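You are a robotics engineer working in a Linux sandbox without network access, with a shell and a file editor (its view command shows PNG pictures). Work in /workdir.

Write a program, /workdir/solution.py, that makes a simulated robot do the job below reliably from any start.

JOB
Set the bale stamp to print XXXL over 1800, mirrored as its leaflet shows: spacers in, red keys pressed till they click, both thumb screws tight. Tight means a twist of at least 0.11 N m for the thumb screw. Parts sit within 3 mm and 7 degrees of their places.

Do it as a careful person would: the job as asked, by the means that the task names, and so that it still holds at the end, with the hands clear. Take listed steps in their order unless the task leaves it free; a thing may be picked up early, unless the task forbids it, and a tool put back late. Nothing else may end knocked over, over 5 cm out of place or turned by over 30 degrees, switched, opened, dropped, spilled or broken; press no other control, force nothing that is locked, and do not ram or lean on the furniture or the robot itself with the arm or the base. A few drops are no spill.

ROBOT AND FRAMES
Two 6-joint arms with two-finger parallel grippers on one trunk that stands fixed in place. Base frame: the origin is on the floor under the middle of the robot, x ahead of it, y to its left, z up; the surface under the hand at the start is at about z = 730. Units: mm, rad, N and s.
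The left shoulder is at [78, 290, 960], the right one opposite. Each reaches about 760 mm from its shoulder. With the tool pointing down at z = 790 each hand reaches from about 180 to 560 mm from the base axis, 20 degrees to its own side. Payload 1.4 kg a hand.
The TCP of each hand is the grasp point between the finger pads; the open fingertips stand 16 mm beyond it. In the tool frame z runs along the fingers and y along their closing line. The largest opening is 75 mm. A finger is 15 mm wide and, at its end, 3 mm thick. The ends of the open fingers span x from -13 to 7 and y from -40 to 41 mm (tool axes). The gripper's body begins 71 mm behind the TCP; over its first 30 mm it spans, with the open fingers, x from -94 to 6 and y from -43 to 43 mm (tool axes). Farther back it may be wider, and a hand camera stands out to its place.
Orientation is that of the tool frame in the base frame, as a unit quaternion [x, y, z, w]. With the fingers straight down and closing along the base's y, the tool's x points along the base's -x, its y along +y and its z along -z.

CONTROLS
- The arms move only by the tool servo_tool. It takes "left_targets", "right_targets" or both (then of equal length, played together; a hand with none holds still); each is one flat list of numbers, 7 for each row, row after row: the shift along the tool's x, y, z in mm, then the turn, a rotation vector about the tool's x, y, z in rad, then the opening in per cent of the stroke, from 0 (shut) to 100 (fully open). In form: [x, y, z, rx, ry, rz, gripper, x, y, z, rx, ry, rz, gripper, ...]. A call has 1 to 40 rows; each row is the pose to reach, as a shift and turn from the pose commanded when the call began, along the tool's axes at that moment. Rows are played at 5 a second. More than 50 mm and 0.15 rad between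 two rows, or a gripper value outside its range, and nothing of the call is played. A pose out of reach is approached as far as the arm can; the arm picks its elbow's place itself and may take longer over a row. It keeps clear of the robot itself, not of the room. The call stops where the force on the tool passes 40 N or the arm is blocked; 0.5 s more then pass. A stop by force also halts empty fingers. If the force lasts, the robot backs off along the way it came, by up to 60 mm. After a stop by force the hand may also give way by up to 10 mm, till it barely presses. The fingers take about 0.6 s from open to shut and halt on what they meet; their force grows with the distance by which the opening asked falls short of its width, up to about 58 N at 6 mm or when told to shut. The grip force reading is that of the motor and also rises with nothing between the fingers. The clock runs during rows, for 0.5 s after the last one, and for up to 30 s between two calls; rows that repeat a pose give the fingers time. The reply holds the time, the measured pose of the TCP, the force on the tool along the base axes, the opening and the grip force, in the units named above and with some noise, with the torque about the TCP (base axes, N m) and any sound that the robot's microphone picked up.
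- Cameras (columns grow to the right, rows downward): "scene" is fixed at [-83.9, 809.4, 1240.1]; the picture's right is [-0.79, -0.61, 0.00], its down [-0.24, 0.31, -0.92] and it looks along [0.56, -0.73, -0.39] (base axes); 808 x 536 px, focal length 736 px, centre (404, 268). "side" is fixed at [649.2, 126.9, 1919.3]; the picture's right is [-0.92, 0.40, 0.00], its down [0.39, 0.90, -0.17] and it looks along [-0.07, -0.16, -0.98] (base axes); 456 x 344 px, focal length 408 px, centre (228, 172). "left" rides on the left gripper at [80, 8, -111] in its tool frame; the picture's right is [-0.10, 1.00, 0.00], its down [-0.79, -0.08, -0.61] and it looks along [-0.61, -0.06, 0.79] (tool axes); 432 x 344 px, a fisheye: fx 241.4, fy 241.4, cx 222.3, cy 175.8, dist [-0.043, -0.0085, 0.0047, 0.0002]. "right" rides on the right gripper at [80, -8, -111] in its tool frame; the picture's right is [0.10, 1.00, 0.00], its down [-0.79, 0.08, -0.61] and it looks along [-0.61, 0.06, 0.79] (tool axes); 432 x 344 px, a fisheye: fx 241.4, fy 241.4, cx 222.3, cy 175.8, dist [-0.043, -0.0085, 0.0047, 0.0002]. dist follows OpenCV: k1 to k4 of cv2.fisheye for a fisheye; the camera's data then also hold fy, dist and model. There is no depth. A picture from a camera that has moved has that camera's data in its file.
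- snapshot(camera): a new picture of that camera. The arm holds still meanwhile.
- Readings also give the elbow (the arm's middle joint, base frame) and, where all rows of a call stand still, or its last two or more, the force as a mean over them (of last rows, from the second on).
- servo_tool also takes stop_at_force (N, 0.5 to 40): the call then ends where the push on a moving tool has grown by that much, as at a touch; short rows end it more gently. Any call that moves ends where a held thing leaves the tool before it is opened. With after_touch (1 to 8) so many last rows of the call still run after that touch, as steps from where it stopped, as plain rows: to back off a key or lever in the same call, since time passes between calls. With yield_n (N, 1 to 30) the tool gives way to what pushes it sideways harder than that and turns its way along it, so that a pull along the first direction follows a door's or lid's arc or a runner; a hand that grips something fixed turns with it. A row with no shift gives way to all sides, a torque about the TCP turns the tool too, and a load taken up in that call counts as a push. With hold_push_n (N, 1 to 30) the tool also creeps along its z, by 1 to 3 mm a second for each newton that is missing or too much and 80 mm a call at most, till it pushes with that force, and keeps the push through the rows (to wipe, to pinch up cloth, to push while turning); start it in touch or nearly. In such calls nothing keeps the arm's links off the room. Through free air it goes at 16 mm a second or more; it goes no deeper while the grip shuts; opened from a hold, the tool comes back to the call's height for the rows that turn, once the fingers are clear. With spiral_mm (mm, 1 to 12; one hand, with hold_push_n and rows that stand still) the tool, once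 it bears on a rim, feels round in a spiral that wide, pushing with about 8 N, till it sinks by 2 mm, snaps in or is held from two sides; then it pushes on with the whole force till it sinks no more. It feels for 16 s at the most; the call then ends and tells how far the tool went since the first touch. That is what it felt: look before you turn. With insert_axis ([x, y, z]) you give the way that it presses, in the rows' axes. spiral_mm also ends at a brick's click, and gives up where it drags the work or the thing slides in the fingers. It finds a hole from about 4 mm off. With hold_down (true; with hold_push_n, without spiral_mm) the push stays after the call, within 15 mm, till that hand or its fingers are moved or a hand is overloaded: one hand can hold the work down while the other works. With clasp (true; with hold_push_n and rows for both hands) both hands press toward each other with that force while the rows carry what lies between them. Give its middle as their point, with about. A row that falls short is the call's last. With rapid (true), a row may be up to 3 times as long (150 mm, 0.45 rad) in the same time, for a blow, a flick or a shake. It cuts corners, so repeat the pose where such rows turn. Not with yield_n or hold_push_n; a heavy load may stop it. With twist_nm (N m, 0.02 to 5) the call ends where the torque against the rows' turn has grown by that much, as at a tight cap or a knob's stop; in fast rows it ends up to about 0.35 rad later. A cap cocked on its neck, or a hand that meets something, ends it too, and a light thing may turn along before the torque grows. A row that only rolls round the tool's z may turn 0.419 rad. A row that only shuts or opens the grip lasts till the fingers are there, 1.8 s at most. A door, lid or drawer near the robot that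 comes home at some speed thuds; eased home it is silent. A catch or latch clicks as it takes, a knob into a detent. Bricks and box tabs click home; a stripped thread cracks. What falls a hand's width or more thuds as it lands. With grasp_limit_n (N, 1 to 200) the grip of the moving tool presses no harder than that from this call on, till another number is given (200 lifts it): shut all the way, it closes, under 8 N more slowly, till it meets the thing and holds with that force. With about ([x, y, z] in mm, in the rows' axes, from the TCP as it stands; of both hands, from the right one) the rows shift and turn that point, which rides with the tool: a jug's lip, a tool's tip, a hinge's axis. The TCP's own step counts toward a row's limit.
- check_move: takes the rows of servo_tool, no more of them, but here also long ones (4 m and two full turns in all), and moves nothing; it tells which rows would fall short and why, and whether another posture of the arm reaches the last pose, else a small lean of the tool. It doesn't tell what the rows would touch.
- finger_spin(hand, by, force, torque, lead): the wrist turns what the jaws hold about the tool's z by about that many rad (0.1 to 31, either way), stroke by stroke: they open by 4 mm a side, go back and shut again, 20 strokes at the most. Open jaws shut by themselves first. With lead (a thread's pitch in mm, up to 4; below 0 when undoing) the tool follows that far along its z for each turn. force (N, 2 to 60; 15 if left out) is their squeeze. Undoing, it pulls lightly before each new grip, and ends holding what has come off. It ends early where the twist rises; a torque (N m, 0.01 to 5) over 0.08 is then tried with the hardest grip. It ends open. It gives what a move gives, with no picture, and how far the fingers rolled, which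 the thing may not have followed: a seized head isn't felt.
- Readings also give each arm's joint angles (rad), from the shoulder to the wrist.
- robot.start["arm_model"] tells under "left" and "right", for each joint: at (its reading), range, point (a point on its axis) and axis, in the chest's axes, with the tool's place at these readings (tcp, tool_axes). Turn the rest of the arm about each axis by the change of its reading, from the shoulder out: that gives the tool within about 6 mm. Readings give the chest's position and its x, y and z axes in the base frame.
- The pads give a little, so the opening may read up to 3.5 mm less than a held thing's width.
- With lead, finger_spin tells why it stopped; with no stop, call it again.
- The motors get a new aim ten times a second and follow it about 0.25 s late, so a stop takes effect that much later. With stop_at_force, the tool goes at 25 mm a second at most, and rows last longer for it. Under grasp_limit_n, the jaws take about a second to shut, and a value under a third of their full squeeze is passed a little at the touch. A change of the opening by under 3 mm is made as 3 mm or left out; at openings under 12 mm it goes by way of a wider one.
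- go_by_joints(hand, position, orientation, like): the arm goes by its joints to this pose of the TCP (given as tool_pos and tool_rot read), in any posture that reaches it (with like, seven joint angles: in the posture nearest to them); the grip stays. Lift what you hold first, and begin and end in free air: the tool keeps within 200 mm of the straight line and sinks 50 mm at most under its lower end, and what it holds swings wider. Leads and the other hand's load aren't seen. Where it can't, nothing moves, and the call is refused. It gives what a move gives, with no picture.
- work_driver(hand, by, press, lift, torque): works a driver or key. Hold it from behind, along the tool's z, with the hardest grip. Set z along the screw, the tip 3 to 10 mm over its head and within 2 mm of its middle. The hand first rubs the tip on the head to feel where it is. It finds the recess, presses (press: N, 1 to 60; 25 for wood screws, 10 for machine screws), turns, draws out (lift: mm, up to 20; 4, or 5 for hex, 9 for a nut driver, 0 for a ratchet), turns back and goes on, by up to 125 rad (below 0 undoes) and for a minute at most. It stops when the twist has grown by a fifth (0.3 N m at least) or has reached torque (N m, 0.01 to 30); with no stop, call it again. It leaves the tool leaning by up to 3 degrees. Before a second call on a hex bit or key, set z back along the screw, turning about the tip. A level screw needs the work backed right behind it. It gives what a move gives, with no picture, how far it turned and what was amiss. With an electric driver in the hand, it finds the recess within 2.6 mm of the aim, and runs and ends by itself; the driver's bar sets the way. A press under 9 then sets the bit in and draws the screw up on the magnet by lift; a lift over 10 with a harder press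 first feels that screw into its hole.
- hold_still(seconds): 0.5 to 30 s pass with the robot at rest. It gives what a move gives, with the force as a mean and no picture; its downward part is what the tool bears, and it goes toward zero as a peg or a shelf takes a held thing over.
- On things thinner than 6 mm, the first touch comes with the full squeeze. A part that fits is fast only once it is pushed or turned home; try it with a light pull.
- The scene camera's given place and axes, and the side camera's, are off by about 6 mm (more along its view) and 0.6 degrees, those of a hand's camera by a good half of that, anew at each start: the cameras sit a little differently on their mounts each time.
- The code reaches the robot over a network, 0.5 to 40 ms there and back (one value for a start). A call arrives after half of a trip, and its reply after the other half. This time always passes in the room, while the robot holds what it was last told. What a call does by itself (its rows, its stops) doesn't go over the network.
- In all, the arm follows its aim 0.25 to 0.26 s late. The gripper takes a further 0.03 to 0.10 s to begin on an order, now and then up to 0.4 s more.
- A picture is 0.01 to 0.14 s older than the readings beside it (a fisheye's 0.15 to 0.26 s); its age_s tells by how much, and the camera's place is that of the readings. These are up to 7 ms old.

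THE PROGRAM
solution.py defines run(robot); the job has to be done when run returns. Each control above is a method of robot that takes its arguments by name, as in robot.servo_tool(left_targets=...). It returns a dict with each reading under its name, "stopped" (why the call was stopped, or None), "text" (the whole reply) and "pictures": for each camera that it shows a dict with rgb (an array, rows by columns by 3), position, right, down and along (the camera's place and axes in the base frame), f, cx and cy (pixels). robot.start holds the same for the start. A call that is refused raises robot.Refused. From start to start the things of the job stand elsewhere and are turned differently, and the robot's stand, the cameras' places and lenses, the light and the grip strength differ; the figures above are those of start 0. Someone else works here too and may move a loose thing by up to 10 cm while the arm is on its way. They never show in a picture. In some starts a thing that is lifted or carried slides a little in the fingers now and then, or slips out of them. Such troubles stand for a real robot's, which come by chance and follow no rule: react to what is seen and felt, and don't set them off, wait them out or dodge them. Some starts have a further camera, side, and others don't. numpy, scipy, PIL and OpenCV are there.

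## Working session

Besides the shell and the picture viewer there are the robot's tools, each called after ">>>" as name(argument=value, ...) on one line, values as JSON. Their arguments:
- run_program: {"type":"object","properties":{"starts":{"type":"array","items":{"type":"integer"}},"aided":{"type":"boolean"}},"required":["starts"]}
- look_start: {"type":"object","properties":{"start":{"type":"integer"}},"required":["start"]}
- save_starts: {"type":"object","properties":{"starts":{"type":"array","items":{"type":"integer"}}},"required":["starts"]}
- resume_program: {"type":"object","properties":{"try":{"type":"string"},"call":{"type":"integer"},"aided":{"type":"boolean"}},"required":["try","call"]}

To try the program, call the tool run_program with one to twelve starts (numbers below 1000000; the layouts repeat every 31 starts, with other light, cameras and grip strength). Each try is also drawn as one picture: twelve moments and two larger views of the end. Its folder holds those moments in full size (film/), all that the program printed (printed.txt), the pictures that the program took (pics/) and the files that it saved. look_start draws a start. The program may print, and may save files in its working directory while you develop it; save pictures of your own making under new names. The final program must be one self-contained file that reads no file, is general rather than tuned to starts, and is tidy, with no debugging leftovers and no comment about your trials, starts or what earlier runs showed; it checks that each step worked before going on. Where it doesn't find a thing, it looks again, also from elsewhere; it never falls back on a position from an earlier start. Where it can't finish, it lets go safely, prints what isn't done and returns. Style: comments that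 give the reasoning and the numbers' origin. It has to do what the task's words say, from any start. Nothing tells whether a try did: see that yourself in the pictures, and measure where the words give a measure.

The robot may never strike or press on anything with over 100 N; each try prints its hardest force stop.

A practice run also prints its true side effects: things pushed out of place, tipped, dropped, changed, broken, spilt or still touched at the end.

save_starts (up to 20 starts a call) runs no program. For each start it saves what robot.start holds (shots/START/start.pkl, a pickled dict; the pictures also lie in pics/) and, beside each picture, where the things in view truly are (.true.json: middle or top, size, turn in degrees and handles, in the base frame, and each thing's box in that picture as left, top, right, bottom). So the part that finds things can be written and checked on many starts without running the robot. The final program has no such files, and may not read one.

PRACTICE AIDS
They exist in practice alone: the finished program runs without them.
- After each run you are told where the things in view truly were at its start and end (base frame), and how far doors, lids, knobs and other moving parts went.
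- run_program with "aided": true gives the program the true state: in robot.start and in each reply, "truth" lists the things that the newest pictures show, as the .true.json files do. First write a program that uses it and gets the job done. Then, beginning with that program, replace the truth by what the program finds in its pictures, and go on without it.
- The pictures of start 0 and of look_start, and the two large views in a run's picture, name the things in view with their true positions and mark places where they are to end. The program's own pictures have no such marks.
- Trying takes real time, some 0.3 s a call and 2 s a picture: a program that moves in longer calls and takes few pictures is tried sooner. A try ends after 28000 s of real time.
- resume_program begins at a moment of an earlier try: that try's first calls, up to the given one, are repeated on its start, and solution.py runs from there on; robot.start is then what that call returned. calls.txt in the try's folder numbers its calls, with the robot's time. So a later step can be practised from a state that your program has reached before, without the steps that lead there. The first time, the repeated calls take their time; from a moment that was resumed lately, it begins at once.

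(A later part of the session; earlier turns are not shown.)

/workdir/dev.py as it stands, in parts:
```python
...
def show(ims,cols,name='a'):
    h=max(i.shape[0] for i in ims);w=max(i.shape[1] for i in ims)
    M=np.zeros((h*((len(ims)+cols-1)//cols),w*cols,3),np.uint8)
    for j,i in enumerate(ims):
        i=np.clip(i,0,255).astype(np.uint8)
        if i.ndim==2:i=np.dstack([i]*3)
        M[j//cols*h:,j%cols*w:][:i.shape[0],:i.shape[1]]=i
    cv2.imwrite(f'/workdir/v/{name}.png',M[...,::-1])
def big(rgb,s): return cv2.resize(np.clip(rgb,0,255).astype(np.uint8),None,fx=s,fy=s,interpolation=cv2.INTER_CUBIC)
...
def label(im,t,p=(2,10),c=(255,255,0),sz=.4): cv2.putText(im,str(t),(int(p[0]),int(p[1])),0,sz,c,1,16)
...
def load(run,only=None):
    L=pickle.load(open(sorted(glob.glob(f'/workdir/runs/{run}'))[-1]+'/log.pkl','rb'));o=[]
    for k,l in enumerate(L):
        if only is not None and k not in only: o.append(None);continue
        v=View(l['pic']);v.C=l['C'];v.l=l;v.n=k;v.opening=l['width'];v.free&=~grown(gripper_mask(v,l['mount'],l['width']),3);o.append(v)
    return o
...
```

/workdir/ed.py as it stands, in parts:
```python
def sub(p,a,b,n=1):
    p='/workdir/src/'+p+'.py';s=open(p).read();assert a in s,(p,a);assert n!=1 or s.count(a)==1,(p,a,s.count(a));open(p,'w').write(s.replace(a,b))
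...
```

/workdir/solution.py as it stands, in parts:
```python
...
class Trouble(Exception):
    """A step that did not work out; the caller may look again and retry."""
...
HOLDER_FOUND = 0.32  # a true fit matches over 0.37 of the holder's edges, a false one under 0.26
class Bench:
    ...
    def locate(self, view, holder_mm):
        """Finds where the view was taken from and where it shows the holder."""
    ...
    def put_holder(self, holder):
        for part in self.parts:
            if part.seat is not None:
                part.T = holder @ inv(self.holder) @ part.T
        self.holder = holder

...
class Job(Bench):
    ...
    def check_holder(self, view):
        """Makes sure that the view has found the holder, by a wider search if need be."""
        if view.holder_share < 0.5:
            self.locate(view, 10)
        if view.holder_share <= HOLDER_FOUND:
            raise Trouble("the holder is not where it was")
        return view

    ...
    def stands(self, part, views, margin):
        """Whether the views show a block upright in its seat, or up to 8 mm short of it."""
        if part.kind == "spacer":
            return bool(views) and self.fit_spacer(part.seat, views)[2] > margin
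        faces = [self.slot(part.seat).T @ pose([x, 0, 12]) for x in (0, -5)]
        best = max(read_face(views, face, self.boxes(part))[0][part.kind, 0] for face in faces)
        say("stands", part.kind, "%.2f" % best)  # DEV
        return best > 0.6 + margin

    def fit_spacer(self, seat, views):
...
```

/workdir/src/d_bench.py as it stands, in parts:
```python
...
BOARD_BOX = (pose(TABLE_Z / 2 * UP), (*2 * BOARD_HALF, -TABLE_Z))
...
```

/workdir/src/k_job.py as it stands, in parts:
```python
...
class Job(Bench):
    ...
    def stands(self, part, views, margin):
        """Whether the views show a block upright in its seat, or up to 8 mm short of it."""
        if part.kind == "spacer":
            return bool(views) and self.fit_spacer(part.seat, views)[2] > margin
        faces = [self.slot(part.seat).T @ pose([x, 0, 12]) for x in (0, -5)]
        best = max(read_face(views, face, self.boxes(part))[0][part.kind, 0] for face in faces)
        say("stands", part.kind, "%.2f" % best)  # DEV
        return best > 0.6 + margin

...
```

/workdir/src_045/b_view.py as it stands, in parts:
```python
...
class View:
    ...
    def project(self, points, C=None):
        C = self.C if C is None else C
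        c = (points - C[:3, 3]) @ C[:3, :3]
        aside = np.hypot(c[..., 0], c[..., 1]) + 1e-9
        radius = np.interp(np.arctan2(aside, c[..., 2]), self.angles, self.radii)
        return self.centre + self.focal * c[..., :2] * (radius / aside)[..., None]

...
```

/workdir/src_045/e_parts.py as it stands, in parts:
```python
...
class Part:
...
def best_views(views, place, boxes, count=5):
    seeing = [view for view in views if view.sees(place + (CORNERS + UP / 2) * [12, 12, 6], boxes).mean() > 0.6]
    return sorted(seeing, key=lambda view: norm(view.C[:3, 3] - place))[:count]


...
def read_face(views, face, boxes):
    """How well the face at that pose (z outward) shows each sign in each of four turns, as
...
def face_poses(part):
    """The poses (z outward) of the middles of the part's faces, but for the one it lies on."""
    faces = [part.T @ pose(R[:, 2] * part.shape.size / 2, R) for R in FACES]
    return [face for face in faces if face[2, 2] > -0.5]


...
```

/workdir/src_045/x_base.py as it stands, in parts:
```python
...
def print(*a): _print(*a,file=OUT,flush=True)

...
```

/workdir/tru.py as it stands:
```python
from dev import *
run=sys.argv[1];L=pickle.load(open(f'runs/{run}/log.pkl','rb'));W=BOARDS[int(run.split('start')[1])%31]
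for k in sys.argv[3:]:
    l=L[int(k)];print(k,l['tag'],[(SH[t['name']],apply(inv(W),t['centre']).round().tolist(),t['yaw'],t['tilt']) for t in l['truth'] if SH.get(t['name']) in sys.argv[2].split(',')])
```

View /workdir/v/a.png

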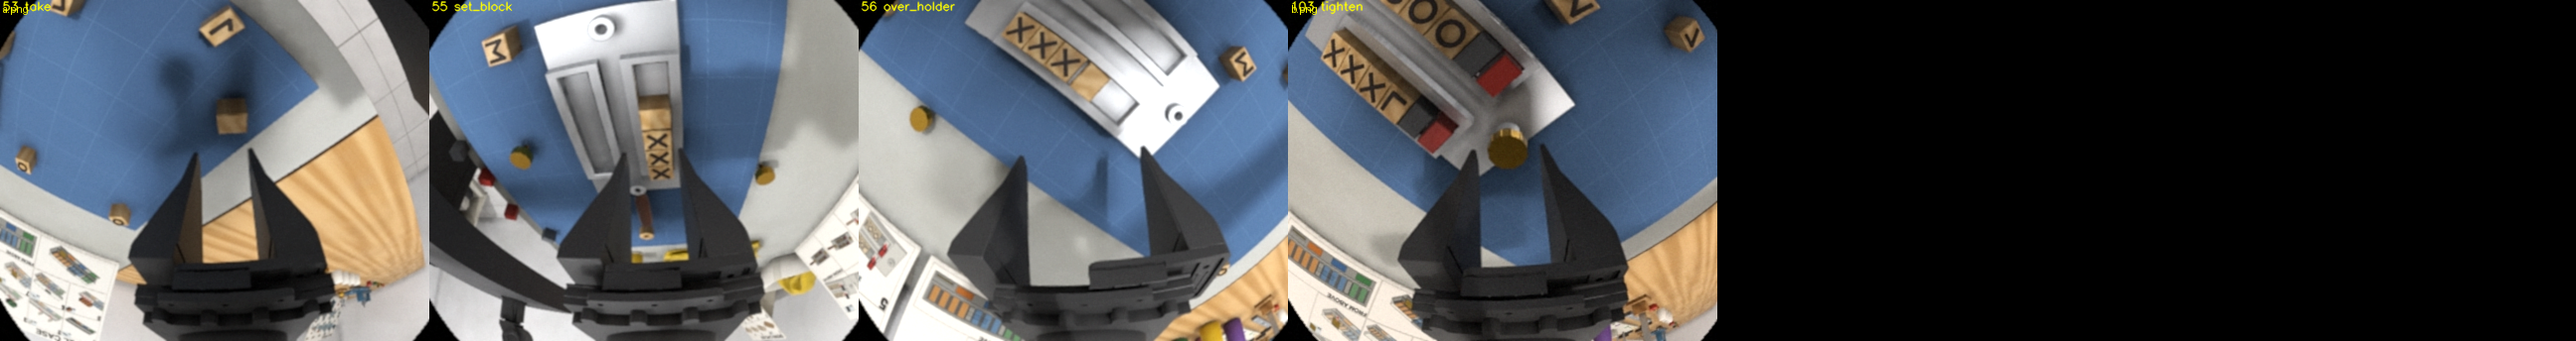

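```bash
cd /workdir; sed -n '/^def read_face/,/^def nought_upright/p' src/e_parts.py; cat runs/03[78]*/out.txt runs/04*/out.txt | awk '/^  look /{t=$4} /^stands [XL180] /{ if($3>0) print t,$3}' | sort -k1,1 -k2,2n | awk '{n[$1]++; if(n[$1]<=14) s[$1]=s[$1]" "$2} END{for(k in n) print k,n[k],s[k]}'
```

```text
def read_face(views, face, boxes):
    """How well the face at that pose (z outward) shows each sign in each of four turns, as
    {(kind, quarter turns): correlation}, and how finely it was seen, in pixels a mm."""
    steps = np.arange(-11.75, 12, 0.5)
    points = apply(face, level_points(steps, steps))
    scores, total, finest = dict.fromkeys(TEMPLATES, 0.0), 1e-9, 0.0
    for view in views:
        toward = view.C[:3, 3] - face[:3, 3]
        fineness = view.focal[0] * (toward @ face[:3, 2]) / (toward @ toward)
        seen = view.sees(points, boxes).astype(np.float32)
        if fineness < 0.25 or seen[10:-10, 10:-10].mean() < 0.7:
            continue
        weight = (fineness * seen[10:-10, 10:-10].mean()) ** 4
        total, finest = total + weight, max(finest, weight**0.25)
        patch = sample(view.rgb[..., 0], view.project(points), cv2.INTER_CUBIC)
        patch = (patch / np.average(patch[8:-8, 8:-8] + 1, weights=seen[8:-8, 8:-8]) - 1) * seen
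        for sign, template in TEMPLATES.items():
            even = np.full(template.shape, 1 / template.size, np.float32)
            product, mean, square = (cv2.matchTemplate(*pair, cv2.TM_CCORR) for pair in (
                (patch, template * even), (patch, even), (patch**2, even)))
            # The grain of bare wood varies by under a tenth; that much is not a sign.
            scores[sign] += weight * (product / np.sqrt(square - mean**2 + 0.1**2)).max()
    return {sign: score / total for sign, score in scores.items()}, finest


def face_poses(part):
    """The poses (z outward) of the middles of the part's faces, but for the one it lies on."""
    faces = [part.T @ pose(R[:, 2] * part.shape.size / 2, R) for R in FACES]
    return [face for face in faces if face[2, 2] > -0.5]


def read_sign(part, level, views, boxes):
    """Gives a stand-in its kind and its true pose on that level if a face clearly shows a sign.

    Otherwise returns its faces, each as (fineness of the best view, best correlation, pose).
    """
    faces, signs = [], []
    for face in face_poses(part):
        scores, fineness = read_face(views, face, boxes)
        faces.append((fineness, max(scores.values()), face))
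        signs += [(score, kind, face[:3, :3] @ rz(quarters * np.pi / 2))
                  for (kind, quarters), score in scores.items() if fineness > 0.5]
    signs.sort(key=lambda sign: -sign[0])
    # True signs correlate by 0.8 or more, bare faces by under 0.65. As a 1 is much like a
    # piece of an L or M, and an X like a turned X, the block's width has a say too.
    if not signs or signs[0][0] < 0.7:
        return faces
    rivals = []
    for score, kind, R in signs[:3]:
        T, fit = Part(kind, resting(SHAPES[kind], R, part.place, level), 0).refitted(views, boxes)
        rivals.append((score + 1.5 * fit, kind, T, fit))
    rivals.sort(key=lambda rival: -rival[0])
    if rivals[0][0] - rivals[1][0] < 0.08:
        return faces
    _, part.kind, part.T, part.score = rivals[0]
    part.doubtful = part.kind == "0"
    return []


def guess_sign(part, level, faces):
    """Turns a stand-in's z to where its unread sign must be: on a face that could not be seen
    well, or else underneath, which is likelier if the block is off the ground."""
    fineness, _, face = min(faces, key=lambda f: f[0] - 0.1 * f[2][:3, 2] @ unit(off_board(part.place)))
    outward = face[:3, 2] if fineness < (0.35 if part.foot > level + 1 else 0.6) else -UP
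    R = max(part.T[:3, :3] @ (TURNS[TURNS[:, 0, 0] != 0] if part.kind == "narrow" else TURNS),
            key=lambda R: R[:, 2] @ outward)
    part.T = resting(part.shape, R, part.place, level + RELIEF * (R[2, 2] < -0.5))


def nought_upright(view, T):
set_block 251  [0.15] [0.16] [0.17] [0.21] [0.22] [0.23] [0.25] [0.25] [0.25] [0.25] [0.25] [0.27] [0.28] [0.29]
carry 2  [] []
over_holder 290  [0.31] [0.31] [0.32] [0.33] [0.33] [0.33] [0.33] [0.33] [0.33] [0.33] [0.33] [0.33] [0.33] [0.33]
```

```bash
cd /workdir; cat runs/04[2-9]*/out.txt | awk '/^  look /{t=$4} /^stands [XL180] /{ if($3>0) print t,$3}' | sort -k1,1 -k2,2n | awk '{n[$1]++; if(n[$1]<=14) s[$1]=s[$1]" "$2} END{for(k in n) print k,n[k],s[k]}'; awk '/^  look /{n=$2} n>=33&&n<=53' runs/049_start172/out.txt | grep -v " tour \| land " | sed -E 's/ M \[[^]]*\]//; s/  +/ /g' | cut -c1-250; python tru.py 049_start172 L 35 36 37 38 49 50 51 52
```

```text
set_block 155  [0.15] [0.16] [0.17] [0.21] [0.22] [0.23] [0.25] [0.25] [0.25] [0.25] [0.25] [0.27] [0.28] [0.29]
carry 2  [] []
over_holder 197  [0.31] [0.31] [0.32] [0.33] [0.33] [0.33] [0.33] [0.33] [0.33] [0.33] [0.33] [0.33] [0.33] [0.33]
 look 33 l carry [0.19 0.02 0.26] 0.84 0.77 [31.3 27.62 -0.93] 
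in hand [-2.00 0.39 0.48]
 in [-6.86 0.06 3.32] l 347.0 at [29.9 55.7 45.85] F [0.2, 1.0, 1.4] w 20.9
 slid [ 2.65 -1.19 2.15] 3 0.0 l 348.8 at [39.38 54.39 44.67] F [-1.9, 2.0, 0.6] w 20.9
 down [ 1.92 -1.59 -1.19] l 349.9 at [38.69 54. 41.33] F [-0.1, 1.1, 1.0] w 20.9
 look 34 l set_block [-0.94 0.51 -0.07] 0.84 0.71 [31.31 27.68 -0.89] 
stands X 0.91
step at call 106
transfer L [-351.57 -66.72 1. ] [-1. -0. 0.] left 1.60 False tilt -25 [-280. -75. 14.02] [0.15 0.15 0.98]
 look 35 l take [-1.02 -0.05 -0.24] 0.80 0.00 [31.31 27.68 -0.89] 
refit [-0.86 0.26 0. 0. 0. -0.04] 0.60
 shut l 373.7 at [-357.87 -66.35 12.77] F [0.0, 0.9, 0.8] w 17.1
 look 36 l carry [ 1.13 -0.72 0.56] 0.88 0.21 [31.31 27.68 -0.89] 
in hand [-0.50 0.37 0.39]
EVENT 385.6 stopped in row 7 (left hand): the held thing left the tool; the commanded pose is now the measured one None
TROUBLE a part slipped out of the fingers 
step at call 115
gone? L [-352.43 -66.46 1. ] 0.005098869 1.0
gone? L [-352.43 -66.46 1. ] 0.0011725624 1.0
 look 49 l study [0.63 0.8 0.74] 0.73 0.00 [31.18 27.14 -0.76] 
survey M(-65,-50)0.71 0(-126,89)0.72 0(-275,110)0.61 7(-127,-115)0.70 1(-228,-150)0.69 spacer(241,-149)0.65 screw(49,-84)0.74 screw(126,177)0.76 stand(245,101)0.78 stand(245,21)0.76 key(89,-179)0.69 wide^(-176,-195)0.63 key^(177,-194)0.65 spacer^(34,
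step at call 146
transfer L [-296.62 -92.71 11. ] [0.7 0.72 0. ] left 1.47 False tilt -36 [-280. -100. 12.19] [0.01 0.01 1. ]
 look 50 l take [ 1.16 0.53 -0.53] 0.87 0.00 [31.18 27.14 -0.76] 
refit [ 0.49 0.26 0. 0. 0. -0.01] 0.72
 shut l 522.5 at [-290.67 -87.38 21.49] F [-0.9, -1.0, 1.0] w 16.9
 look 51 l carry [ 0.53 -0.41 0.36] 0.82 0.23 [31.18 27.14 -0.76] 
in hand [-1.00 0.54 0.61]
 down l 533.2 at [-287.38 -108.61 21.91] F [-0.6, 0.6, 2.2] w 16.9
 look 52 l release [0.45 0.11 0.64] 0.88 0.25 [31.18 27.14 -0.76] 
put [ 3.82 4.77 0. -0. -0. 0.03] 0.69
step at call 157
transfer L [-276.27 -96.56 12. ] [0. 0. 1.] left 0.29 True tilt 12 [17.55 55.33 20. ] [0. 0. 1.]
 look 53 l take [-0.16 0.21 0.07] 0.78 0.00 [31.18 27.14 -0.76] 
refit [-5.98 -3.25 0. 0. 0. -0.04] 0.67
 shut l 554.5 at [-280.68 -100.71 32.84] F [0.8, 0.5, 5.5] w 20.9
35 take [('L', [-351.0, -67.0, 1.0], 179.0, 90)]
36 carry [('L', [-279.0, -77.0, 41.0], 45.0, 12)]
37 tour [('L', [-297.0, -94.0, 11.0], 45.0, 90)]
38 tour [('L', [-297.0, -94.0, 11.0], 45.0, 90)]
49 study [('L', [-297.0, -94.0, 11.0], 45.0, 90)]
50 take [('L', [-297.0, -94.0, 11.0], 45.0, 90)]
51 carry [('L', [-280.0, -100.0, 39.0], 45.0, 179)]
52 release [('L', [-280.0, -101.0, 12.0], 45.0, 180)]
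```

```bash
cd /workdir; cat runs/04[5-9]*/out.txt | awk '/^  look /{t=$4} /^stands [XL180] /{ if($3>0) print t,$3}' | sort -k1,1 -k2,2n | awk '{n[$1]++; if(n[$1]<=24) s[$1]=s[$1]" "$2} END{for(k in n) print k,n[k],s[k]}'
```

```text
set_block 123  0.22 0.67 0.72 0.72 0.74 0.76 0.77 0.77 0.78 0.78 0.78 0.79 0.79 0.80 0.80 0.80 0.80 0.81 0.82 0.82 0.82 0.82 0.83 0.83
over_holder 153  0.56 0.82 0.83 0.89 0.90 0.91 0.91 0.91 0.91 0.91 0.92 0.92 0.92 0.92 0.92 0.92 0.92 0.92 0.92 0.92 0.92 0.93 0.93 0.93
```

```bash
cd /workdir; cat > t77.py <<'E'
from dev import *
V=[v for v in load('049_start172',range(37,51)) if v];l=V[-1].l
T=[T for k,T,s in l['parts'] if k=='L'][0];p=Part('narrow',T,1);boxes=[BOARD_BOX]+[Part(k,T,1).box for k,T,s in l['parts'] if k!='L']
W=best_views(V[:12],p.place,boxes);o=[]
for U in (W,W+[V[12]]):
    for f in face_poses(p):
        sc,fi=read_face(U,f,boxes);b=max(sc,key=sc.get);print(f[:3,2],b,'%.2f fin %.2f'%(sc[b],fi))
for v in W+[V[12]]:
    q=(v.project(p.place).astype(int)-25).clip(0);im=big(v.rgb[q[1]:q[1]+50,q[0]:q[0]+50]*1.3,4);label(im,v.n);o.append(im)
show(o,7)
E
python t77.py
```

```text
[0.7  0.72 0.  ] ('L', 3) 0.46 fin 0.33
[-0.72  0.7   0.  ] ('X', 0) 0.00 fin 0.00
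[0. 0. 1.] ('L', 0) 0.52 fin 0.81
[ 0.72 -0.7   0.  ] ('1', 1) 0.40 fin 0.44
[-0.7  -0.72  0.  ] ('X', 0) 0.00 fin 0.00
[0.7  0.72 0.  ] ('L', 3) 0.73 fin 1.45
[-0.72  0.7   0.  ] ('X', 0) 0.00 fin 0.00
[0. 0. 1.] ('L', 0) 0.51 fin 0.81
[ 0.72 -0.7   0.  ] ('1', 1) 0.40 fin 0.44
[-0.7  -0.72  0.  ] ('X', 0) 0.00 fin 0.00
```

View /workdir/v/a.png

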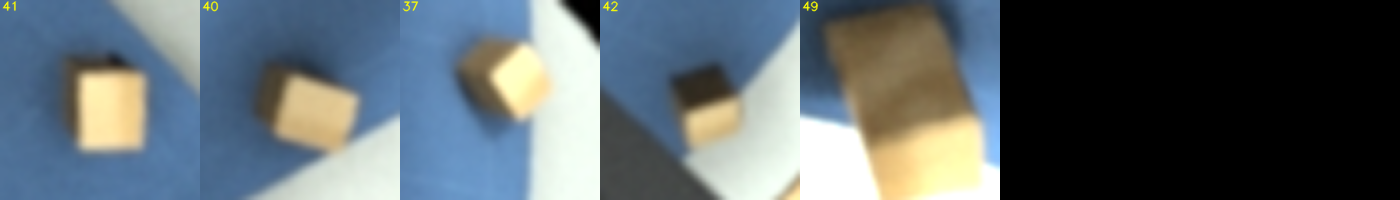

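```bash
cd /workdir; python - <<'E'
from ed import *
sub('e_parts','''    # True signs correlate by 0.8 or more, bare faces by under 0.65. As a 1 is much like a
    # piece of an L or M, and an X like a turned X, the block's width has a say too.
    if not signs or signs[0][0] < 0.7:''','''    # As a 1 is much like a piece of an L or M, and an X like a turned X, the block's width counts too.
    if not signs or signs[0][0] < LEGIBLE:''')
sub('e_parts','def read_face(views','''# True signs correlate by 0.8 or more; shadows along two edges of a bare face can reach 0.73 as an L.
LEGIBLE = 0.75


def read_face(views''')
sub('k_job',"        return best > 0.6 + margin\n","        return best > LEGIBLE\n")
sub('k_job','''        if view.holder_share < 0.5:
            self.locate(view, 10)
''','''        share, holder = view.holder_share, self.holder
        if share < 0.5:
            self.locate(view, 10)
        if view.holder_share < share:
            self.put_holder(holder)
            self.locate(view, 2)
''')
sub('k_job','''        if view.holder_share <= HOLDER_FOUND:
            raise Trouble("the holder is not''','''        if max(share, view.holder_share) <= HOLDER_FOUND:
            raise Trouble("the holder is not''')
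E
grep -n "^TEMPLATES" -B3 -A6 src/e_parts.py; ./mk.sh src/x_dev.py; python -m py_compile solution.py
```

```text
302-
303-
304-# By sign and quarter turn; turns that look the same are left out.
305:TEMPLATES = {(kind, quarters): np.rot90(sign_template(kind), -quarters).copy()
306-             for kind in STROKES for quarters in range({"0": 1, "8": 2, "X": 2}.get(kind, 4))}
307-
308-
309-# True signs correlate by 0.8 or more; shadows along two edges of a bare face can reach 0.73 as an L.
310-LEGIBLE = 0.75
311-
```

```bash
cd /workdir; python - <<'E'
from ed import *
sub('k_job','''        """Whether the views show a block upright in its seat, or up to 8 mm short of it."""''','''        """Whether the views show a block upright in its seat, or up to 8 mm short of it: a type
        by its sign, a spacer by that margin over its other ways to rest."""''')
E
./fin.sh; cat lint.py; cat src/a_geom.py src/b_view.py src/c_hand.py | grep -v '# DEV$'
```

```text
  2612  18130 135850 solution.py
# crude undefined-name and unused-name check
import ast,sys,builtins,symtable,re
src=open('/workdir/solution.py').read();tree=ast.parse(src)
top=symtable.symtable(src,'s','exec');G={s.get_name() for s in top.get_symbols() if s.is_assigned() or s.is_imported() or s.is_namespace()}
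def walk(t):
    for s in t.get_symbols():
        n=s.get_name()
        if s.is_global() and s.is_referenced() and n not in G and not hasattr(builtins,n): print('undefined',n,'in',t.get_name())
    for c in t.get_children(): walk(c)
walk(top)
names=set(G)|{n.name for n in ast.walk(tree) if isinstance(n,ast.FunctionDef)}|{n.attr for n in ast.walk(tree) if isinstance(n,ast.Attribute) and isinstance(n.ctx,ast.Store)}
for n in sorted(names):
    if len(re.findall(r'\b'+n+r'\b',src))<2 and not n.startswith('__'): print('unused',n)
"""Sets the bale stamp to print XXXL over 1800.

The hand cameras tour the work board. Its printed grid locates every picture, which calibrates
the arms and lets the parts be found by fitting their edges. Then one step follows another:
the holder is drawn within reach if need be; the types, the spacers and the keys are set, each
key being pressed until it clicks; and the thumb screws are put in and turned tight. Each step
is checked by sight, feel or sound. When one fails, the bench is surveyed anew and the job goes
on from whatever state it is in.
"""

import collections
import contextlib
import functools
import itertools
import operator

import cv2
import numpy as np
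from scipy.sparse import csgraph, csr_matrix
from scipy.spatial.transform import Rotation

# ======================================================================================
# Geometry. A pose is a 4 x 4 matrix; lengths are in mm and angles in rad.
# ======================================================================================

DEG = np.pi / 180
UP = np.array([0.0, 0.0, 1.0])
inv = np.linalg.inv
norm = np.linalg.norm


def rx(a):
    c, s = np.cos(a), np.sin(a)
    return np.array([[1, 0, 0], [0, c, -s], [0, s, c]])


def ry(a):
    c, s = np.cos(a), np.sin(a)
    return np.array([[c, 0, s], [0, 1, 0], [-s, 0, c]])


def rz(a):
    c, s = np.cos(a), np.sin(a)
    return np.array([[c, -s, 0], [s, c, 0], [0, 0, 1]])


def from_rotvec(v):
    return cv2.Rodrigues(np.asarray(v, float))[0]


def to_rotvec(R):
    return Rotation.from_matrix(R[:3, :3]).as_rotvec()


def pose(position=(0, 0, 0), R=None):
    T = np.eye(4)
    T[:3, 3] = position
    if R is not None:
        T[:3, :3] = R
    return T


def apply(T, points):
    return np.asarray(points, float) @ T[:3, :3].T + T[:3, 3]


def shifted(T, by):
    return pose(T[:3, 3] + by, T[:3, :3])


def raised(poses, by):
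    return pose(by * UP) @ poses


def nudged(T, x):
    """T shifted by x[:3] and turned about its own origin by x[3:6], in the outer axes."""
    return pose(T[:3, 3] + x[:3], from_rotvec(x[3:6]) @ T[:3, :3])


def slid(T, x):
    """T moved over a level surface: shifted by x[:2] and turned about the vertical by x[2]."""
    return pose(T[:3, 3] + [x[0], x[1], 0], rz(x[2]) @ T[:3, :3])


def gap(A, B):
    """The six numbers x for which nudged(A, x) is B."""
    return np.r_[B[:3, 3] - A[:3, 3], to_rotvec(B[:3, :3] @ A[:3, :3].T)]


def yaw_of(T):
    return np.arctan2(T[1, 0], T[0, 0])


def wrapped(angle, period=2 * np.pi):
    return (angle + period / 2) % period - period / 2


def unit(v):
    return v / (norm(v, axis=-1, keepdims=True) + 1e-12)


CORNERS = np.array(list(itertools.product((-0.5, 0.5), repeat=3)))


def ray_box(origin, rays, T, size):
    """How many ray lengths from the origin each ray enters the box; infinity for a miss."""
    o = apply(inv(T), origin)
    d = rays @ T[:3, :3] + 1e-12
    a, b = (-0.5 * np.asarray(size) - o) / d, (0.5 * np.asarray(size) - o) / d
    near, far = np.minimum(a, b).max(-1), np.maximum(a, b).min(-1)
    return np.where((near < far) & (near > 0), near, np.inf)


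def box_distance(points, T, size):
    """Signed distance of points from a box (negative inside it)."""
    d = np.abs((points - T[:3, 3]) @ T[:3, :3]) - 0.5 * np.asarray(size)
    return norm(np.maximum(d, 0), axis=-1) + np.minimum(d.max(-1), 0)


def slopes(function, x):
    value = function(x)
    return np.stack([function(x + d) - value for d in np.eye(len(x)) * 1e-3], -1) / 1e-3


def solve(residual, x, steps=4, robust=1.5):
    """Gauss-Newton from x on, where residuals and x alike count in standard deviations.

    Cauchy weights keep residuals well over robust from pulling. Returns x and the
    information (inverse covariance) that the residuals alone give on it.
    """
    for _ in range(steps):
        r, J = residual(x), slopes(residual, x)
        weighted = J.T / (1 + (r / robust) ** 2)
        information = weighted @ J
        x = x - np.linalg.solve(information + np.eye(len(x)), weighted @ r + x)
    return x, information


# ======================================================================================
# Arm kinematics. The lengths and ranges are those of robot.start["arm_model"], which has
# a dummy third joint; the six real joints have a closed-form inverse.
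# ======================================================================================

SIDE = {"left": -1, "right": 1}
ARM_ROOT = {"left": np.array([60.0, 300.0, 960.0]), "right": np.array([60.0, -300.0, 960.0])}
SHOULDER_OUT, UPPER_ARM, WRIST_LINK = 20.0, 264.0, 74.0
FOREARM = np.array([-60.0, 0.0, 245.0])
WRIST_TO_TCP = np.array([44.0, 0.0, 166.3])
JOINT_LOW = np.array([-2.583, -1.536, 0.035, -1.536, 0.035, -2.059])
JOINT_HIGH = np.array([3.019, 2.059, 3.054, 1.536, 3.107, 2.059])
ELBOW_STRAIGHT = np.arctan2(-FOREARM[0], FOREARM[2])


def forward(hand, q):
    """The TCP's pose in the base frame."""
    s = SIDE[hand]
    R = rz(s * q[0])
    p = ARM_ROOT[hand] + R[:, 0] * SHOULDER_OUT
    R = R @ ry(q[1])
    p = p + R[:, 2] * UPPER_ARM
    R = R @ ry(q[2])
    p = p + R @ FOREARM
    R = R @ ry(q[3])
    p = p + R[:, 2] * WRIST_LINK
    R = R @ rx(s * (q[4] - np.pi / 2)) @ rz(s * q[5])
    return pose(p + R @ WRIST_TO_TCP, R)


def inverse(hand, T):
    """Joint angles (elbow up, limits unchecked) for poses (..., 4, 4) in the base frame.

    Beyond the arm's length the elbow comes out straight.
    """
    s, R = SIDE[hand], T[..., :3, :3]
    x, y, z = np.moveaxis(T[..., :3, 3] - R @ WRIST_TO_TCP - ARM_ROOT[hand], -1, 0)
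    swing = np.arctan2(y, x)
    # The tool's axes as seen from the plane that the arm bends in.
    cos, sin = np.cos(swing)[..., None], np.sin(swing)[..., None]
    outward, across = cos * R[..., 0, :] + sin * R[..., 1, :], cos * R[..., 1, :] - sin * R[..., 0, :]
    pitch = np.arctan2(outward[..., 2], R[..., 2, 2]) % (2 * np.pi)
    lean = -np.arcsin(np.clip(across[..., 2], -1, 1))
    roll = np.arctan2(across[..., 0], across[..., 1])
    out = np.hypot(x, y) - SHOULDER_OUT - WRIST_LINK * np.sin(pitch)
    up = z - WRIST_LINK * np.cos(pitch)
    fore = norm(FOREARM)
    cosine = np.clip((out**2 + up**2 - UPPER_ARM**2 - fore**2) / (2 * UPPER_ARM * fore), -1, 1)
    bend = np.arccos(cosine)
    shoulder = np.arctan2(out, up) - np.arctan2(fore * np.sin(bend), UPPER_ARM + fore * cosine)
    elbow = bend + ELBOW_STRAIGHT
    return np.stack([s * swing, shoulder, elbow, pitch - shoulder - elbow,
                     np.pi / 2 + s * lean, s * roll], -1)


# ======================================================================================
# Pictures
# ======================================================================================

BOARD_COLOUR = np.array([66.0, 94.0, 126.0], np.float32)  # the board's blue in neutral light


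def blurred(image, sigma):
    return cv2.GaussianBlur(image, (0, 0), sigma)


def ramp(value, none, full):
    """0 up to none, 1 from full on, and linear between them."""
    return np.clip((value - none) / (full - none), 0, 1)


def materials(rgb, burnt):
    """How much (0 to 1) each pixel looks like each material. burnt marks saturated channels.

    The logs of red over green and of green over blue hardly change with shading. They are
    about (0.14, 0.33) for wood, (0.22, 0.95) for brass, (0.88, 0.11) for the red keys,
    (-0.06, -0.02) for slate, (-0.04, 0.05) for the table and (-0.32, -0.27) for the board.
    """
    r, g, b = np.moveaxis(np.log(rgb + 8), -1, 0)
    u, v, grey = r - g, g - b, rgb.mean(2)
    # In bright light red burns out first, then green, and blur spreads that by 2 pixels. What
    # is left of the blue's shortfall still tells wood from the table; the lost ratios are theirs.
    red_lost = burnt[..., 0] | (grown(burnt[..., 0], 2) & (v > 0.04))
    u = np.where(red_lost, np.maximum(u, np.interp(v, (0.06, 0.14), (-0.04, 0.14))), u)
    v = np.where(burnt[..., 1], np.maximum(v, np.interp(v, (0.06, 0.14), (0.05, 0.33))), v)
    neutral = ramp(u, -0.24, -0.14) * ramp(u, 0.1, 0.02) * ramp(v, 0.2, 0.1)
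    # Slate differs from the table by being a little bluer, or much darker than all around it.
    around = cv2.morphologyEx(grey, cv2.MORPH_CLOSE, np.ones((41, 41), np.uint8))
    slate = np.maximum(ramp(blurred(v, 1.0), 0.04, 0.0), ramp(grey / (around + 1), 0.7, 0.45))
    return {"wood": ramp(u, -0.04, 0.08) * ramp(u, 0.45, 0.3) * ramp(v, 0.0, 0.14) * ramp(v, 0.7, 0.55),
            "brass": ramp(v, 0.35, 0.7) * ramp(u, 0.6, 0.45),
            "red": ramp(u, 0.25, 0.6),
            "slate": neutral * slate,
            "bare": ramp(u, 0.06, 0.02) * ramp(v, 0.2, 0.12) * ramp(v - u, -0.25, -0.15)
            * np.maximum(ramp(grey, 40, 60), ramp(u, -0.14, -0.24))}


def grown(mask, pixels):
    """The mask dilated by so many pixels, or eroded for a negative number."""
    disc = cv2.getStructuringElement(cv2.MORPH_ELLIPSE, (2 * abs(pixels) + 1,) * 2)
    return (cv2.dilate if pixels > 0 else cv2.erode)(mask.astype(np.uint8), disc) > 0


def sample(image, pixels, order=cv2.INTER_LINEAR):
    """The image's values at an array (..., 2) of pixel places; 0 outside it."""
    shape = pixels.shape[:-1] + image.shape[2:]
    flat = pixels.reshape(-1, 2).astype(np.float32)
    count = len(flat)
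    # cv2.remap takes maps of under 32767 a side, so the places are folded into rows.
    folded = np.vstack([flat, np.zeros((256 - count % 256, 2), np.float32)]).reshape(-1, 256, 2)
    values = cv2.remap(image.astype(np.float32, copy=False), folded, None, order)
    return values.reshape((-1,) + image.shape[2:])[:count].reshape(shape)


class View:
    """A picture, its lens, and the camera's pose C (x right, y down, z along the view)."""

    def __init__(self, picture):
        u, _, v = np.linalg.svd(np.c_[picture["right"], picture["down"], picture["along"]])
        self.C = pose(picture["position"], u @ v)
        self.focal = np.array([picture["f"], picture.get("fy", picture["f"])])
        self.centre = np.array([picture["cx"], picture["cy"]])
        self.angles = np.linspace(0, 1.5, 600)
        if picture.get("model") == "fisheye":
            self.radii = self.angles * np.polyval([*picture["dist"][::-1], 1], self.angles**2)
        else:
            self.radii = np.tan(self.angles)
        # Every camera has its own cast and exposure. The board is the one large blue thing
        # (its blue is over 1.4 times its red), so it serves as the colour card.
        rgb = np.asarray(picture["rgb"], np.float32)
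        soft = blurred(rgb, 1.0)
        # Wood and brass that face the light may burn out to nearly white.
        self.glare = cv2.dilate(ramp(soft[..., :2].min(2), 225, 250), np.ones((3, 3)))
        board = grown((soft[..., 2] > 1.28 * soft[..., 0]) & (soft[..., 2] > 45), -3)
        if board.sum() > 300:
            rgb = rgb * (BOARD_COLOUR / np.median(rgb[board], 0))
        self.rgb = blurred(rgb, 0.6)
        self.grey = self.rgb.mean(2)
        self.blueness = self.rgb[..., 2] - self.rgb[..., 0]
        self.blue = blurred(self.rgb[..., 2] - 1.5 * self.rgb[..., 0], 0.7) > 0
        self.materials = materials(self.rgb, soft > 240)
        # A fisheye leaves the picture's corners black.
        self.free = ~grown(grown(soft.max(2) < 9, -3), 7)
        self.free[[0, 1, -2, -1]] = self.free[:, [0, 1, -2, -1]] = False

    def project(self, points, C=None):
        C = self.C if C is None else C
        c = (points - C[:3, 3]) @ C[:3, :3]
        aside = np.hypot(c[..., 0], c[..., 1]) + 1e-9
        radius = np.interp(np.arctan2(aside, c[..., 2]), self.angles, self.radii)
        return self.centre + self.focal * c[..., :2] * (radius / aside)[..., None]

    def rays(self, pixels):
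        xy = (np.asarray(pixels, float) - self.centre) / self.focal
        radius = norm(xy, axis=-1, keepdims=True) + 1e-9
        angle = np.interp(radius, self.radii, self.angles)
        return np.concatenate([xy / radius * np.sin(angle), np.cos(angle)], -1) @ self.C[:3, :3].T

    def outline(self, points, C=None):
        """Mask of the convex hull of the points' pixels."""
        hull = cv2.convexHull(np.round(self.project(points, C) * 16).astype(np.int32))
        return cv2.fillConvexPoly(np.zeros(self.free.shape, np.uint8), hull, 1, shift=4) > 0

    def sees(self, points, boxes=()):
        """Which points lie in the free part of the picture with none of the boxes in front."""
        seen = sample(self.free, self.project(points), cv2.INTER_NEAREST) > 0
        eye = self.C[:3, 3]
        for T, size in boxes:
            seen &= ray_box(eye, points - eye, T, np.asarray(size) - 0.3) > 1
        return seen


def cut(corners, piece, closed=True, trim=0.0):
    """A polyline as an array (n, 2, 3) of straight pieces about so long, less trim at corners."""
    corners = np.asarray(corners, float)
    pieces = []
    for a, b in zip(corners, np.roll(corners, -1, 0) if closed else corners[1:]):
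        along = unit(b - a) * trim
        points = np.linspace(a + along, b - along, max(1, round(norm(b - a) / piece)) + 1)
        pieces.append(np.stack([points[:-1], points[1:]], 1))
    return np.vstack(pieces)


def rectangle(x0, x1, y0, y1, z):
    return [(x0, y0, z), (x1, y0, z), (x1, y1, z), (x0, y1, z)]


def circle(centre, radius, count):
    a = np.arange(count) * 2 * np.pi / count
    return np.asarray(centre, float) + radius * np.c_[np.cos(a), np.sin(a), 0 * a]


class Matches:
    """Where pieces of model edges really lie in a picture, sought across their projections.

    The image is averaged along each piece, which lifts faint lines out of the grain. kind is
    "line" (a bright line), "step" (any step) or "inside" (the image is higher on the left of
    the piece, which is the inside of an anticlockwise outline). reach is the search's range
    in pixels, full the response that earns a match its full weight, and noise its standard
    error in pixels. A wide search keeps three candidates a piece, for consensus() to choose.
    """

    def __init__(self, view, C, pieces, image, kind, reach, full, noise, masked=True):
        self.view, self.noise, self.sought = view, noise, len(pieces)
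        along = np.linspace(0.05, 0.95, 9)[None, :, None]
        pixels = view.project(pieces[:, :1] * (1 - along) + pieces[:, 1:] * along, C)
        tangent = unit(pixels[:, -1] - pixels[:, 0])
        normal = np.c_[tangent[:, 1], -tangent[:, 0]]
        offsets = np.arange(-reach - 1, reach + 1.1, 0.5)
        places = pixels[:, None] + normal[:, None, None] * offsets[None, :, None, None]
        profile = sample(image, places, cv2.INTER_CUBIC).mean(2)
        response = profile[:, 1:-1] if kind == "line" else profile[:, 2:] - profile[:, :-2]
        if kind == "step":
            response = np.abs(response) if response.ndim == 2 else norm(response, axis=2)
        before, middle, after = response[:, :-2], response[:, 1:-1], response[:, 2:]
        peaks = middle * ((middle >= before) & (middle > after))
        if masked:
            peaks = peaks * sample(view.free, places[:, 2:-2, 4])
        column = np.argsort(-peaks, 1)[:, :3 if reach > 4 else 1]
        piece = np.indices(column.shape)[0]
        strong = peaks[piece, column] > 0.2 * full
        at = (piece[strong], column[strong])
        offset = offsets[at[1] + 2] + 0.25 * (before[at] - after[at]) / (
            before[at] - 2 * middle[at] + after[at])
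        self.weight = np.minimum(1.25 * peaks[at] / full - 0.25, 1)
        self.points, self.normal = pieces.mean(1)[at[0]], normal[at[0]]
        self.found = pixels[at[0], 4] + self.normal * offset[:, None]

    def errors(self, C):
        """Pixel errors with the camera at C in the frame that the pieces were given in."""
        return ((self.view.project(self.points, C) - self.found) * self.normal).sum(1)

    def residual(self, C):
        return self.errors(C) * self.weight / self.noise

    def support(self, C, within=0.7):
        """The summed weight of the matches that agree with C."""
        return self.weight[np.abs(self.errors(C)) < within].sum()


def consensus(errors, weight, count, tolerance, tries=150):
    """The x (count numbers, each 0 +- 1) that brings the most weight within the tolerance.

    Each try draws matches one after the other, each among those that its earlier ones still
    allow, and takes them in by a Kalman step; the try that most matches agree with wins.
    """
    rng = np.random.default_rng(0)
    start = errors(np.zeros(count))
    J = slopes(errors, np.zeros(count))
    x, P = np.zeros((tries, count)), np.tile(np.eye(count), (tries, 1, 1))
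    spread = np.tile((J**2).sum(1) + (tolerance / 2) ** 2, (tries, 1))
    each = np.arange(tries)
    for _ in range(2 * count if len(start) else 0):
        error = start + x @ J.T
        k = np.argmax(2 * np.log(weight) - error**2 / (2 * spread) + rng.gumbel(size=error.shape), 1)
        gain = (P @ J[k][..., None])[..., 0] / np.sqrt(spread[each, k])[:, None]
        x -= gain * (error[each, k] / np.sqrt(spread[each, k]))[:, None]
        P -= gain[:, :, None] * gain[:, None]
        spread -= (gain @ J.T) ** 2
    agreed = np.exp(-0.5 * ((start + x @ J.T) / tolerance) ** 2) @ weight
    return x[np.argmax(agreed - 0.25 * (x**2).sum(1))]


# ======================================================================================
# The gripper as its own camera sees it. Figures are in the tool frame; the finger's profile
# was triangulated from hand pictures at several openings.
# ======================================================================================

STROKE = 75.0
MOUNT = {hand: pose([80.5, -7.9 * s, -110.4],
                    rz(-(90 + 5.62 * s) * DEG) @ rx(37.72 * DEG) @ rz(np.pi))
         for hand, s in SIDE.items()}
MOUNT_SIGMA = np.array([3, 2, 5, 0.005, 0.005, 0.005])
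TIP_Z = 16.5
# The edges that bound a finger in the picture; y counts from half the opening outward.
FINGER_FRONT = np.array([(6.8, 3.1, 14), (6.8, 4.2, 8), (6.8, 7.35, -10), (6.8, 15.5, -30),
                         (6.8, 20.5, -42)])
FINGER_BACK = np.array([(-3.7, -0.1, 15), (-15.2, 0.3, 5), (-39.7, 1.5, -25), (-54.6, 2.1, -42)])
FINGER_END = np.array([(6.3, 0.7, 16.7), (6.3, 1.6, 16.7)])
# Its cross sections: z, the back edge's x and the outer face's y.
FINGER = np.array([(TIP_Z, -5, 2.6), (5, -14, 4.6), (-10, -26, 7.3), (-25, -38, 13.4),
                   (-42, -55, 20.5), (-55, -94, 25)])


def finger_section(row, opening, side):
    z, back, outer = row
    return np.array([(x, side * (opening / 2 + y), z) for x in (6.8, back) for y in (0, outer)])


def gripper_mask(view, mount, opening):
    """The pixels that the hand's own fingers and body cover."""
    mask = view.outline(CORNERS * [101, 124, 60] + [-43.5, 0, -88], mount)
    for side in (-1, 1):
        sections = [finger_section(row, opening, side) for row in FINGER]
        sections.append(sections[-1] - 12 * UP)
        for pair in zip(sections, sections[1:]):
            mask |= view.outline(np.vstack(pair), mount)
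    return mask


def match_fingers(hand, views):
    """Finds the fingers' edges in the views, which tells how the camera sits on its mount."""
    edges = np.vstack([cut(FINGER_FRONT, 4, False), cut(FINGER_BACK, 6, False),
                       cut(FINGER_END, 0.3, False)])
    x = np.zeros(6)
    for reach in (10, 4, 3, 1.5):
        found = [Matches(view, nudged(MOUNT[hand], x * MOUNT_SIGMA),
                         (edges + [0, view.opening / 2, 0]) * [1, side, 1], view.rgb, "step",
                         reach, 15, max(0.3, reach / 5), masked=False)
                 for view in views for side in (-1, 1)]
        x, information = solve(lambda x: np.concatenate(
            [m.residual(nudged(MOUNT[hand], x * MOUNT_SIGMA)) for m in found]), x)
    # The profile's own errors are the same in every view, so all count as half of one.
    return x, np.linalg.cholesky(information / (2 * len(views)) + 1e-6 * np.eye(6)).T


def hand_points(hand, opening, spare):
    """Points all over the hand, for keeping it off things: spare mm clear of the fingertips
    and more farther up, where an error of angle adds to that."""
    points = []
    for z in (TIP_Z, 12, 6, 0, -8, -16, -25, -34, -42, -48, -55, -66):
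        back, outer = (np.interp(-z, -FINGER[:, 0], FINGER[:, k]) for k in (1, 2))
        clear = spare + 0.02 * (TIP_Z - z)
        xs = np.linspace(back - clear, 6.8 + clear, 2 + int(-back / 14))
        ys = np.linspace(0, outer + clear, 2 + int(outer / 14))
        points += [(x, side * (opening / 2 + y), z) for x in xs for y in ys for side in (-1, 1)]
    body = [level_points(np.linspace(-98, 10, count), np.linspace(-45, 45, 7), z).reshape(-1, 3)
            for z, count in ((-66, 7), (-85, 2), (-105, 2))]
    camera = MOUNT[hand][:3, 3]
    boom = np.linspace((-10, 0, -98), camera + 12 * UP, 8)
    housing = [apply(MOUNT[hand], np.array(c) * 13.3) for c in itertools.product((-1, 0, 1), repeat=3)]
    motors = [circle((-WRIST_TO_TCP[0], 0, z), r, 8) for z, r in ((-120, 40), (-166, 70))]
    return np.vstack([points, *body, boom, housing, *motors])


def camera_room(hand, T, q):
    """How many mm the camera may still come nearer to the upper arm, for poses in the base frame
    and their joint angles. The robot refuses to bring it within about 75 mm of that link's axis."""
    swing, lean = SIDE[hand] * q[..., :1], q[..., 1:2]
    outward = np.cos(swing) * [1, 0, 0] + np.sin(swing) * [0, 1, 0]
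    link = np.sin(lean) * outward + np.cos(lean) * UP
    way = T[..., :3, :] @ MOUNT[hand][:, 3] - ARM_ROOT[hand] - SHOULDER_OUT * outward
    return norm(np.cross(way, link), axis=-1) - 85
```

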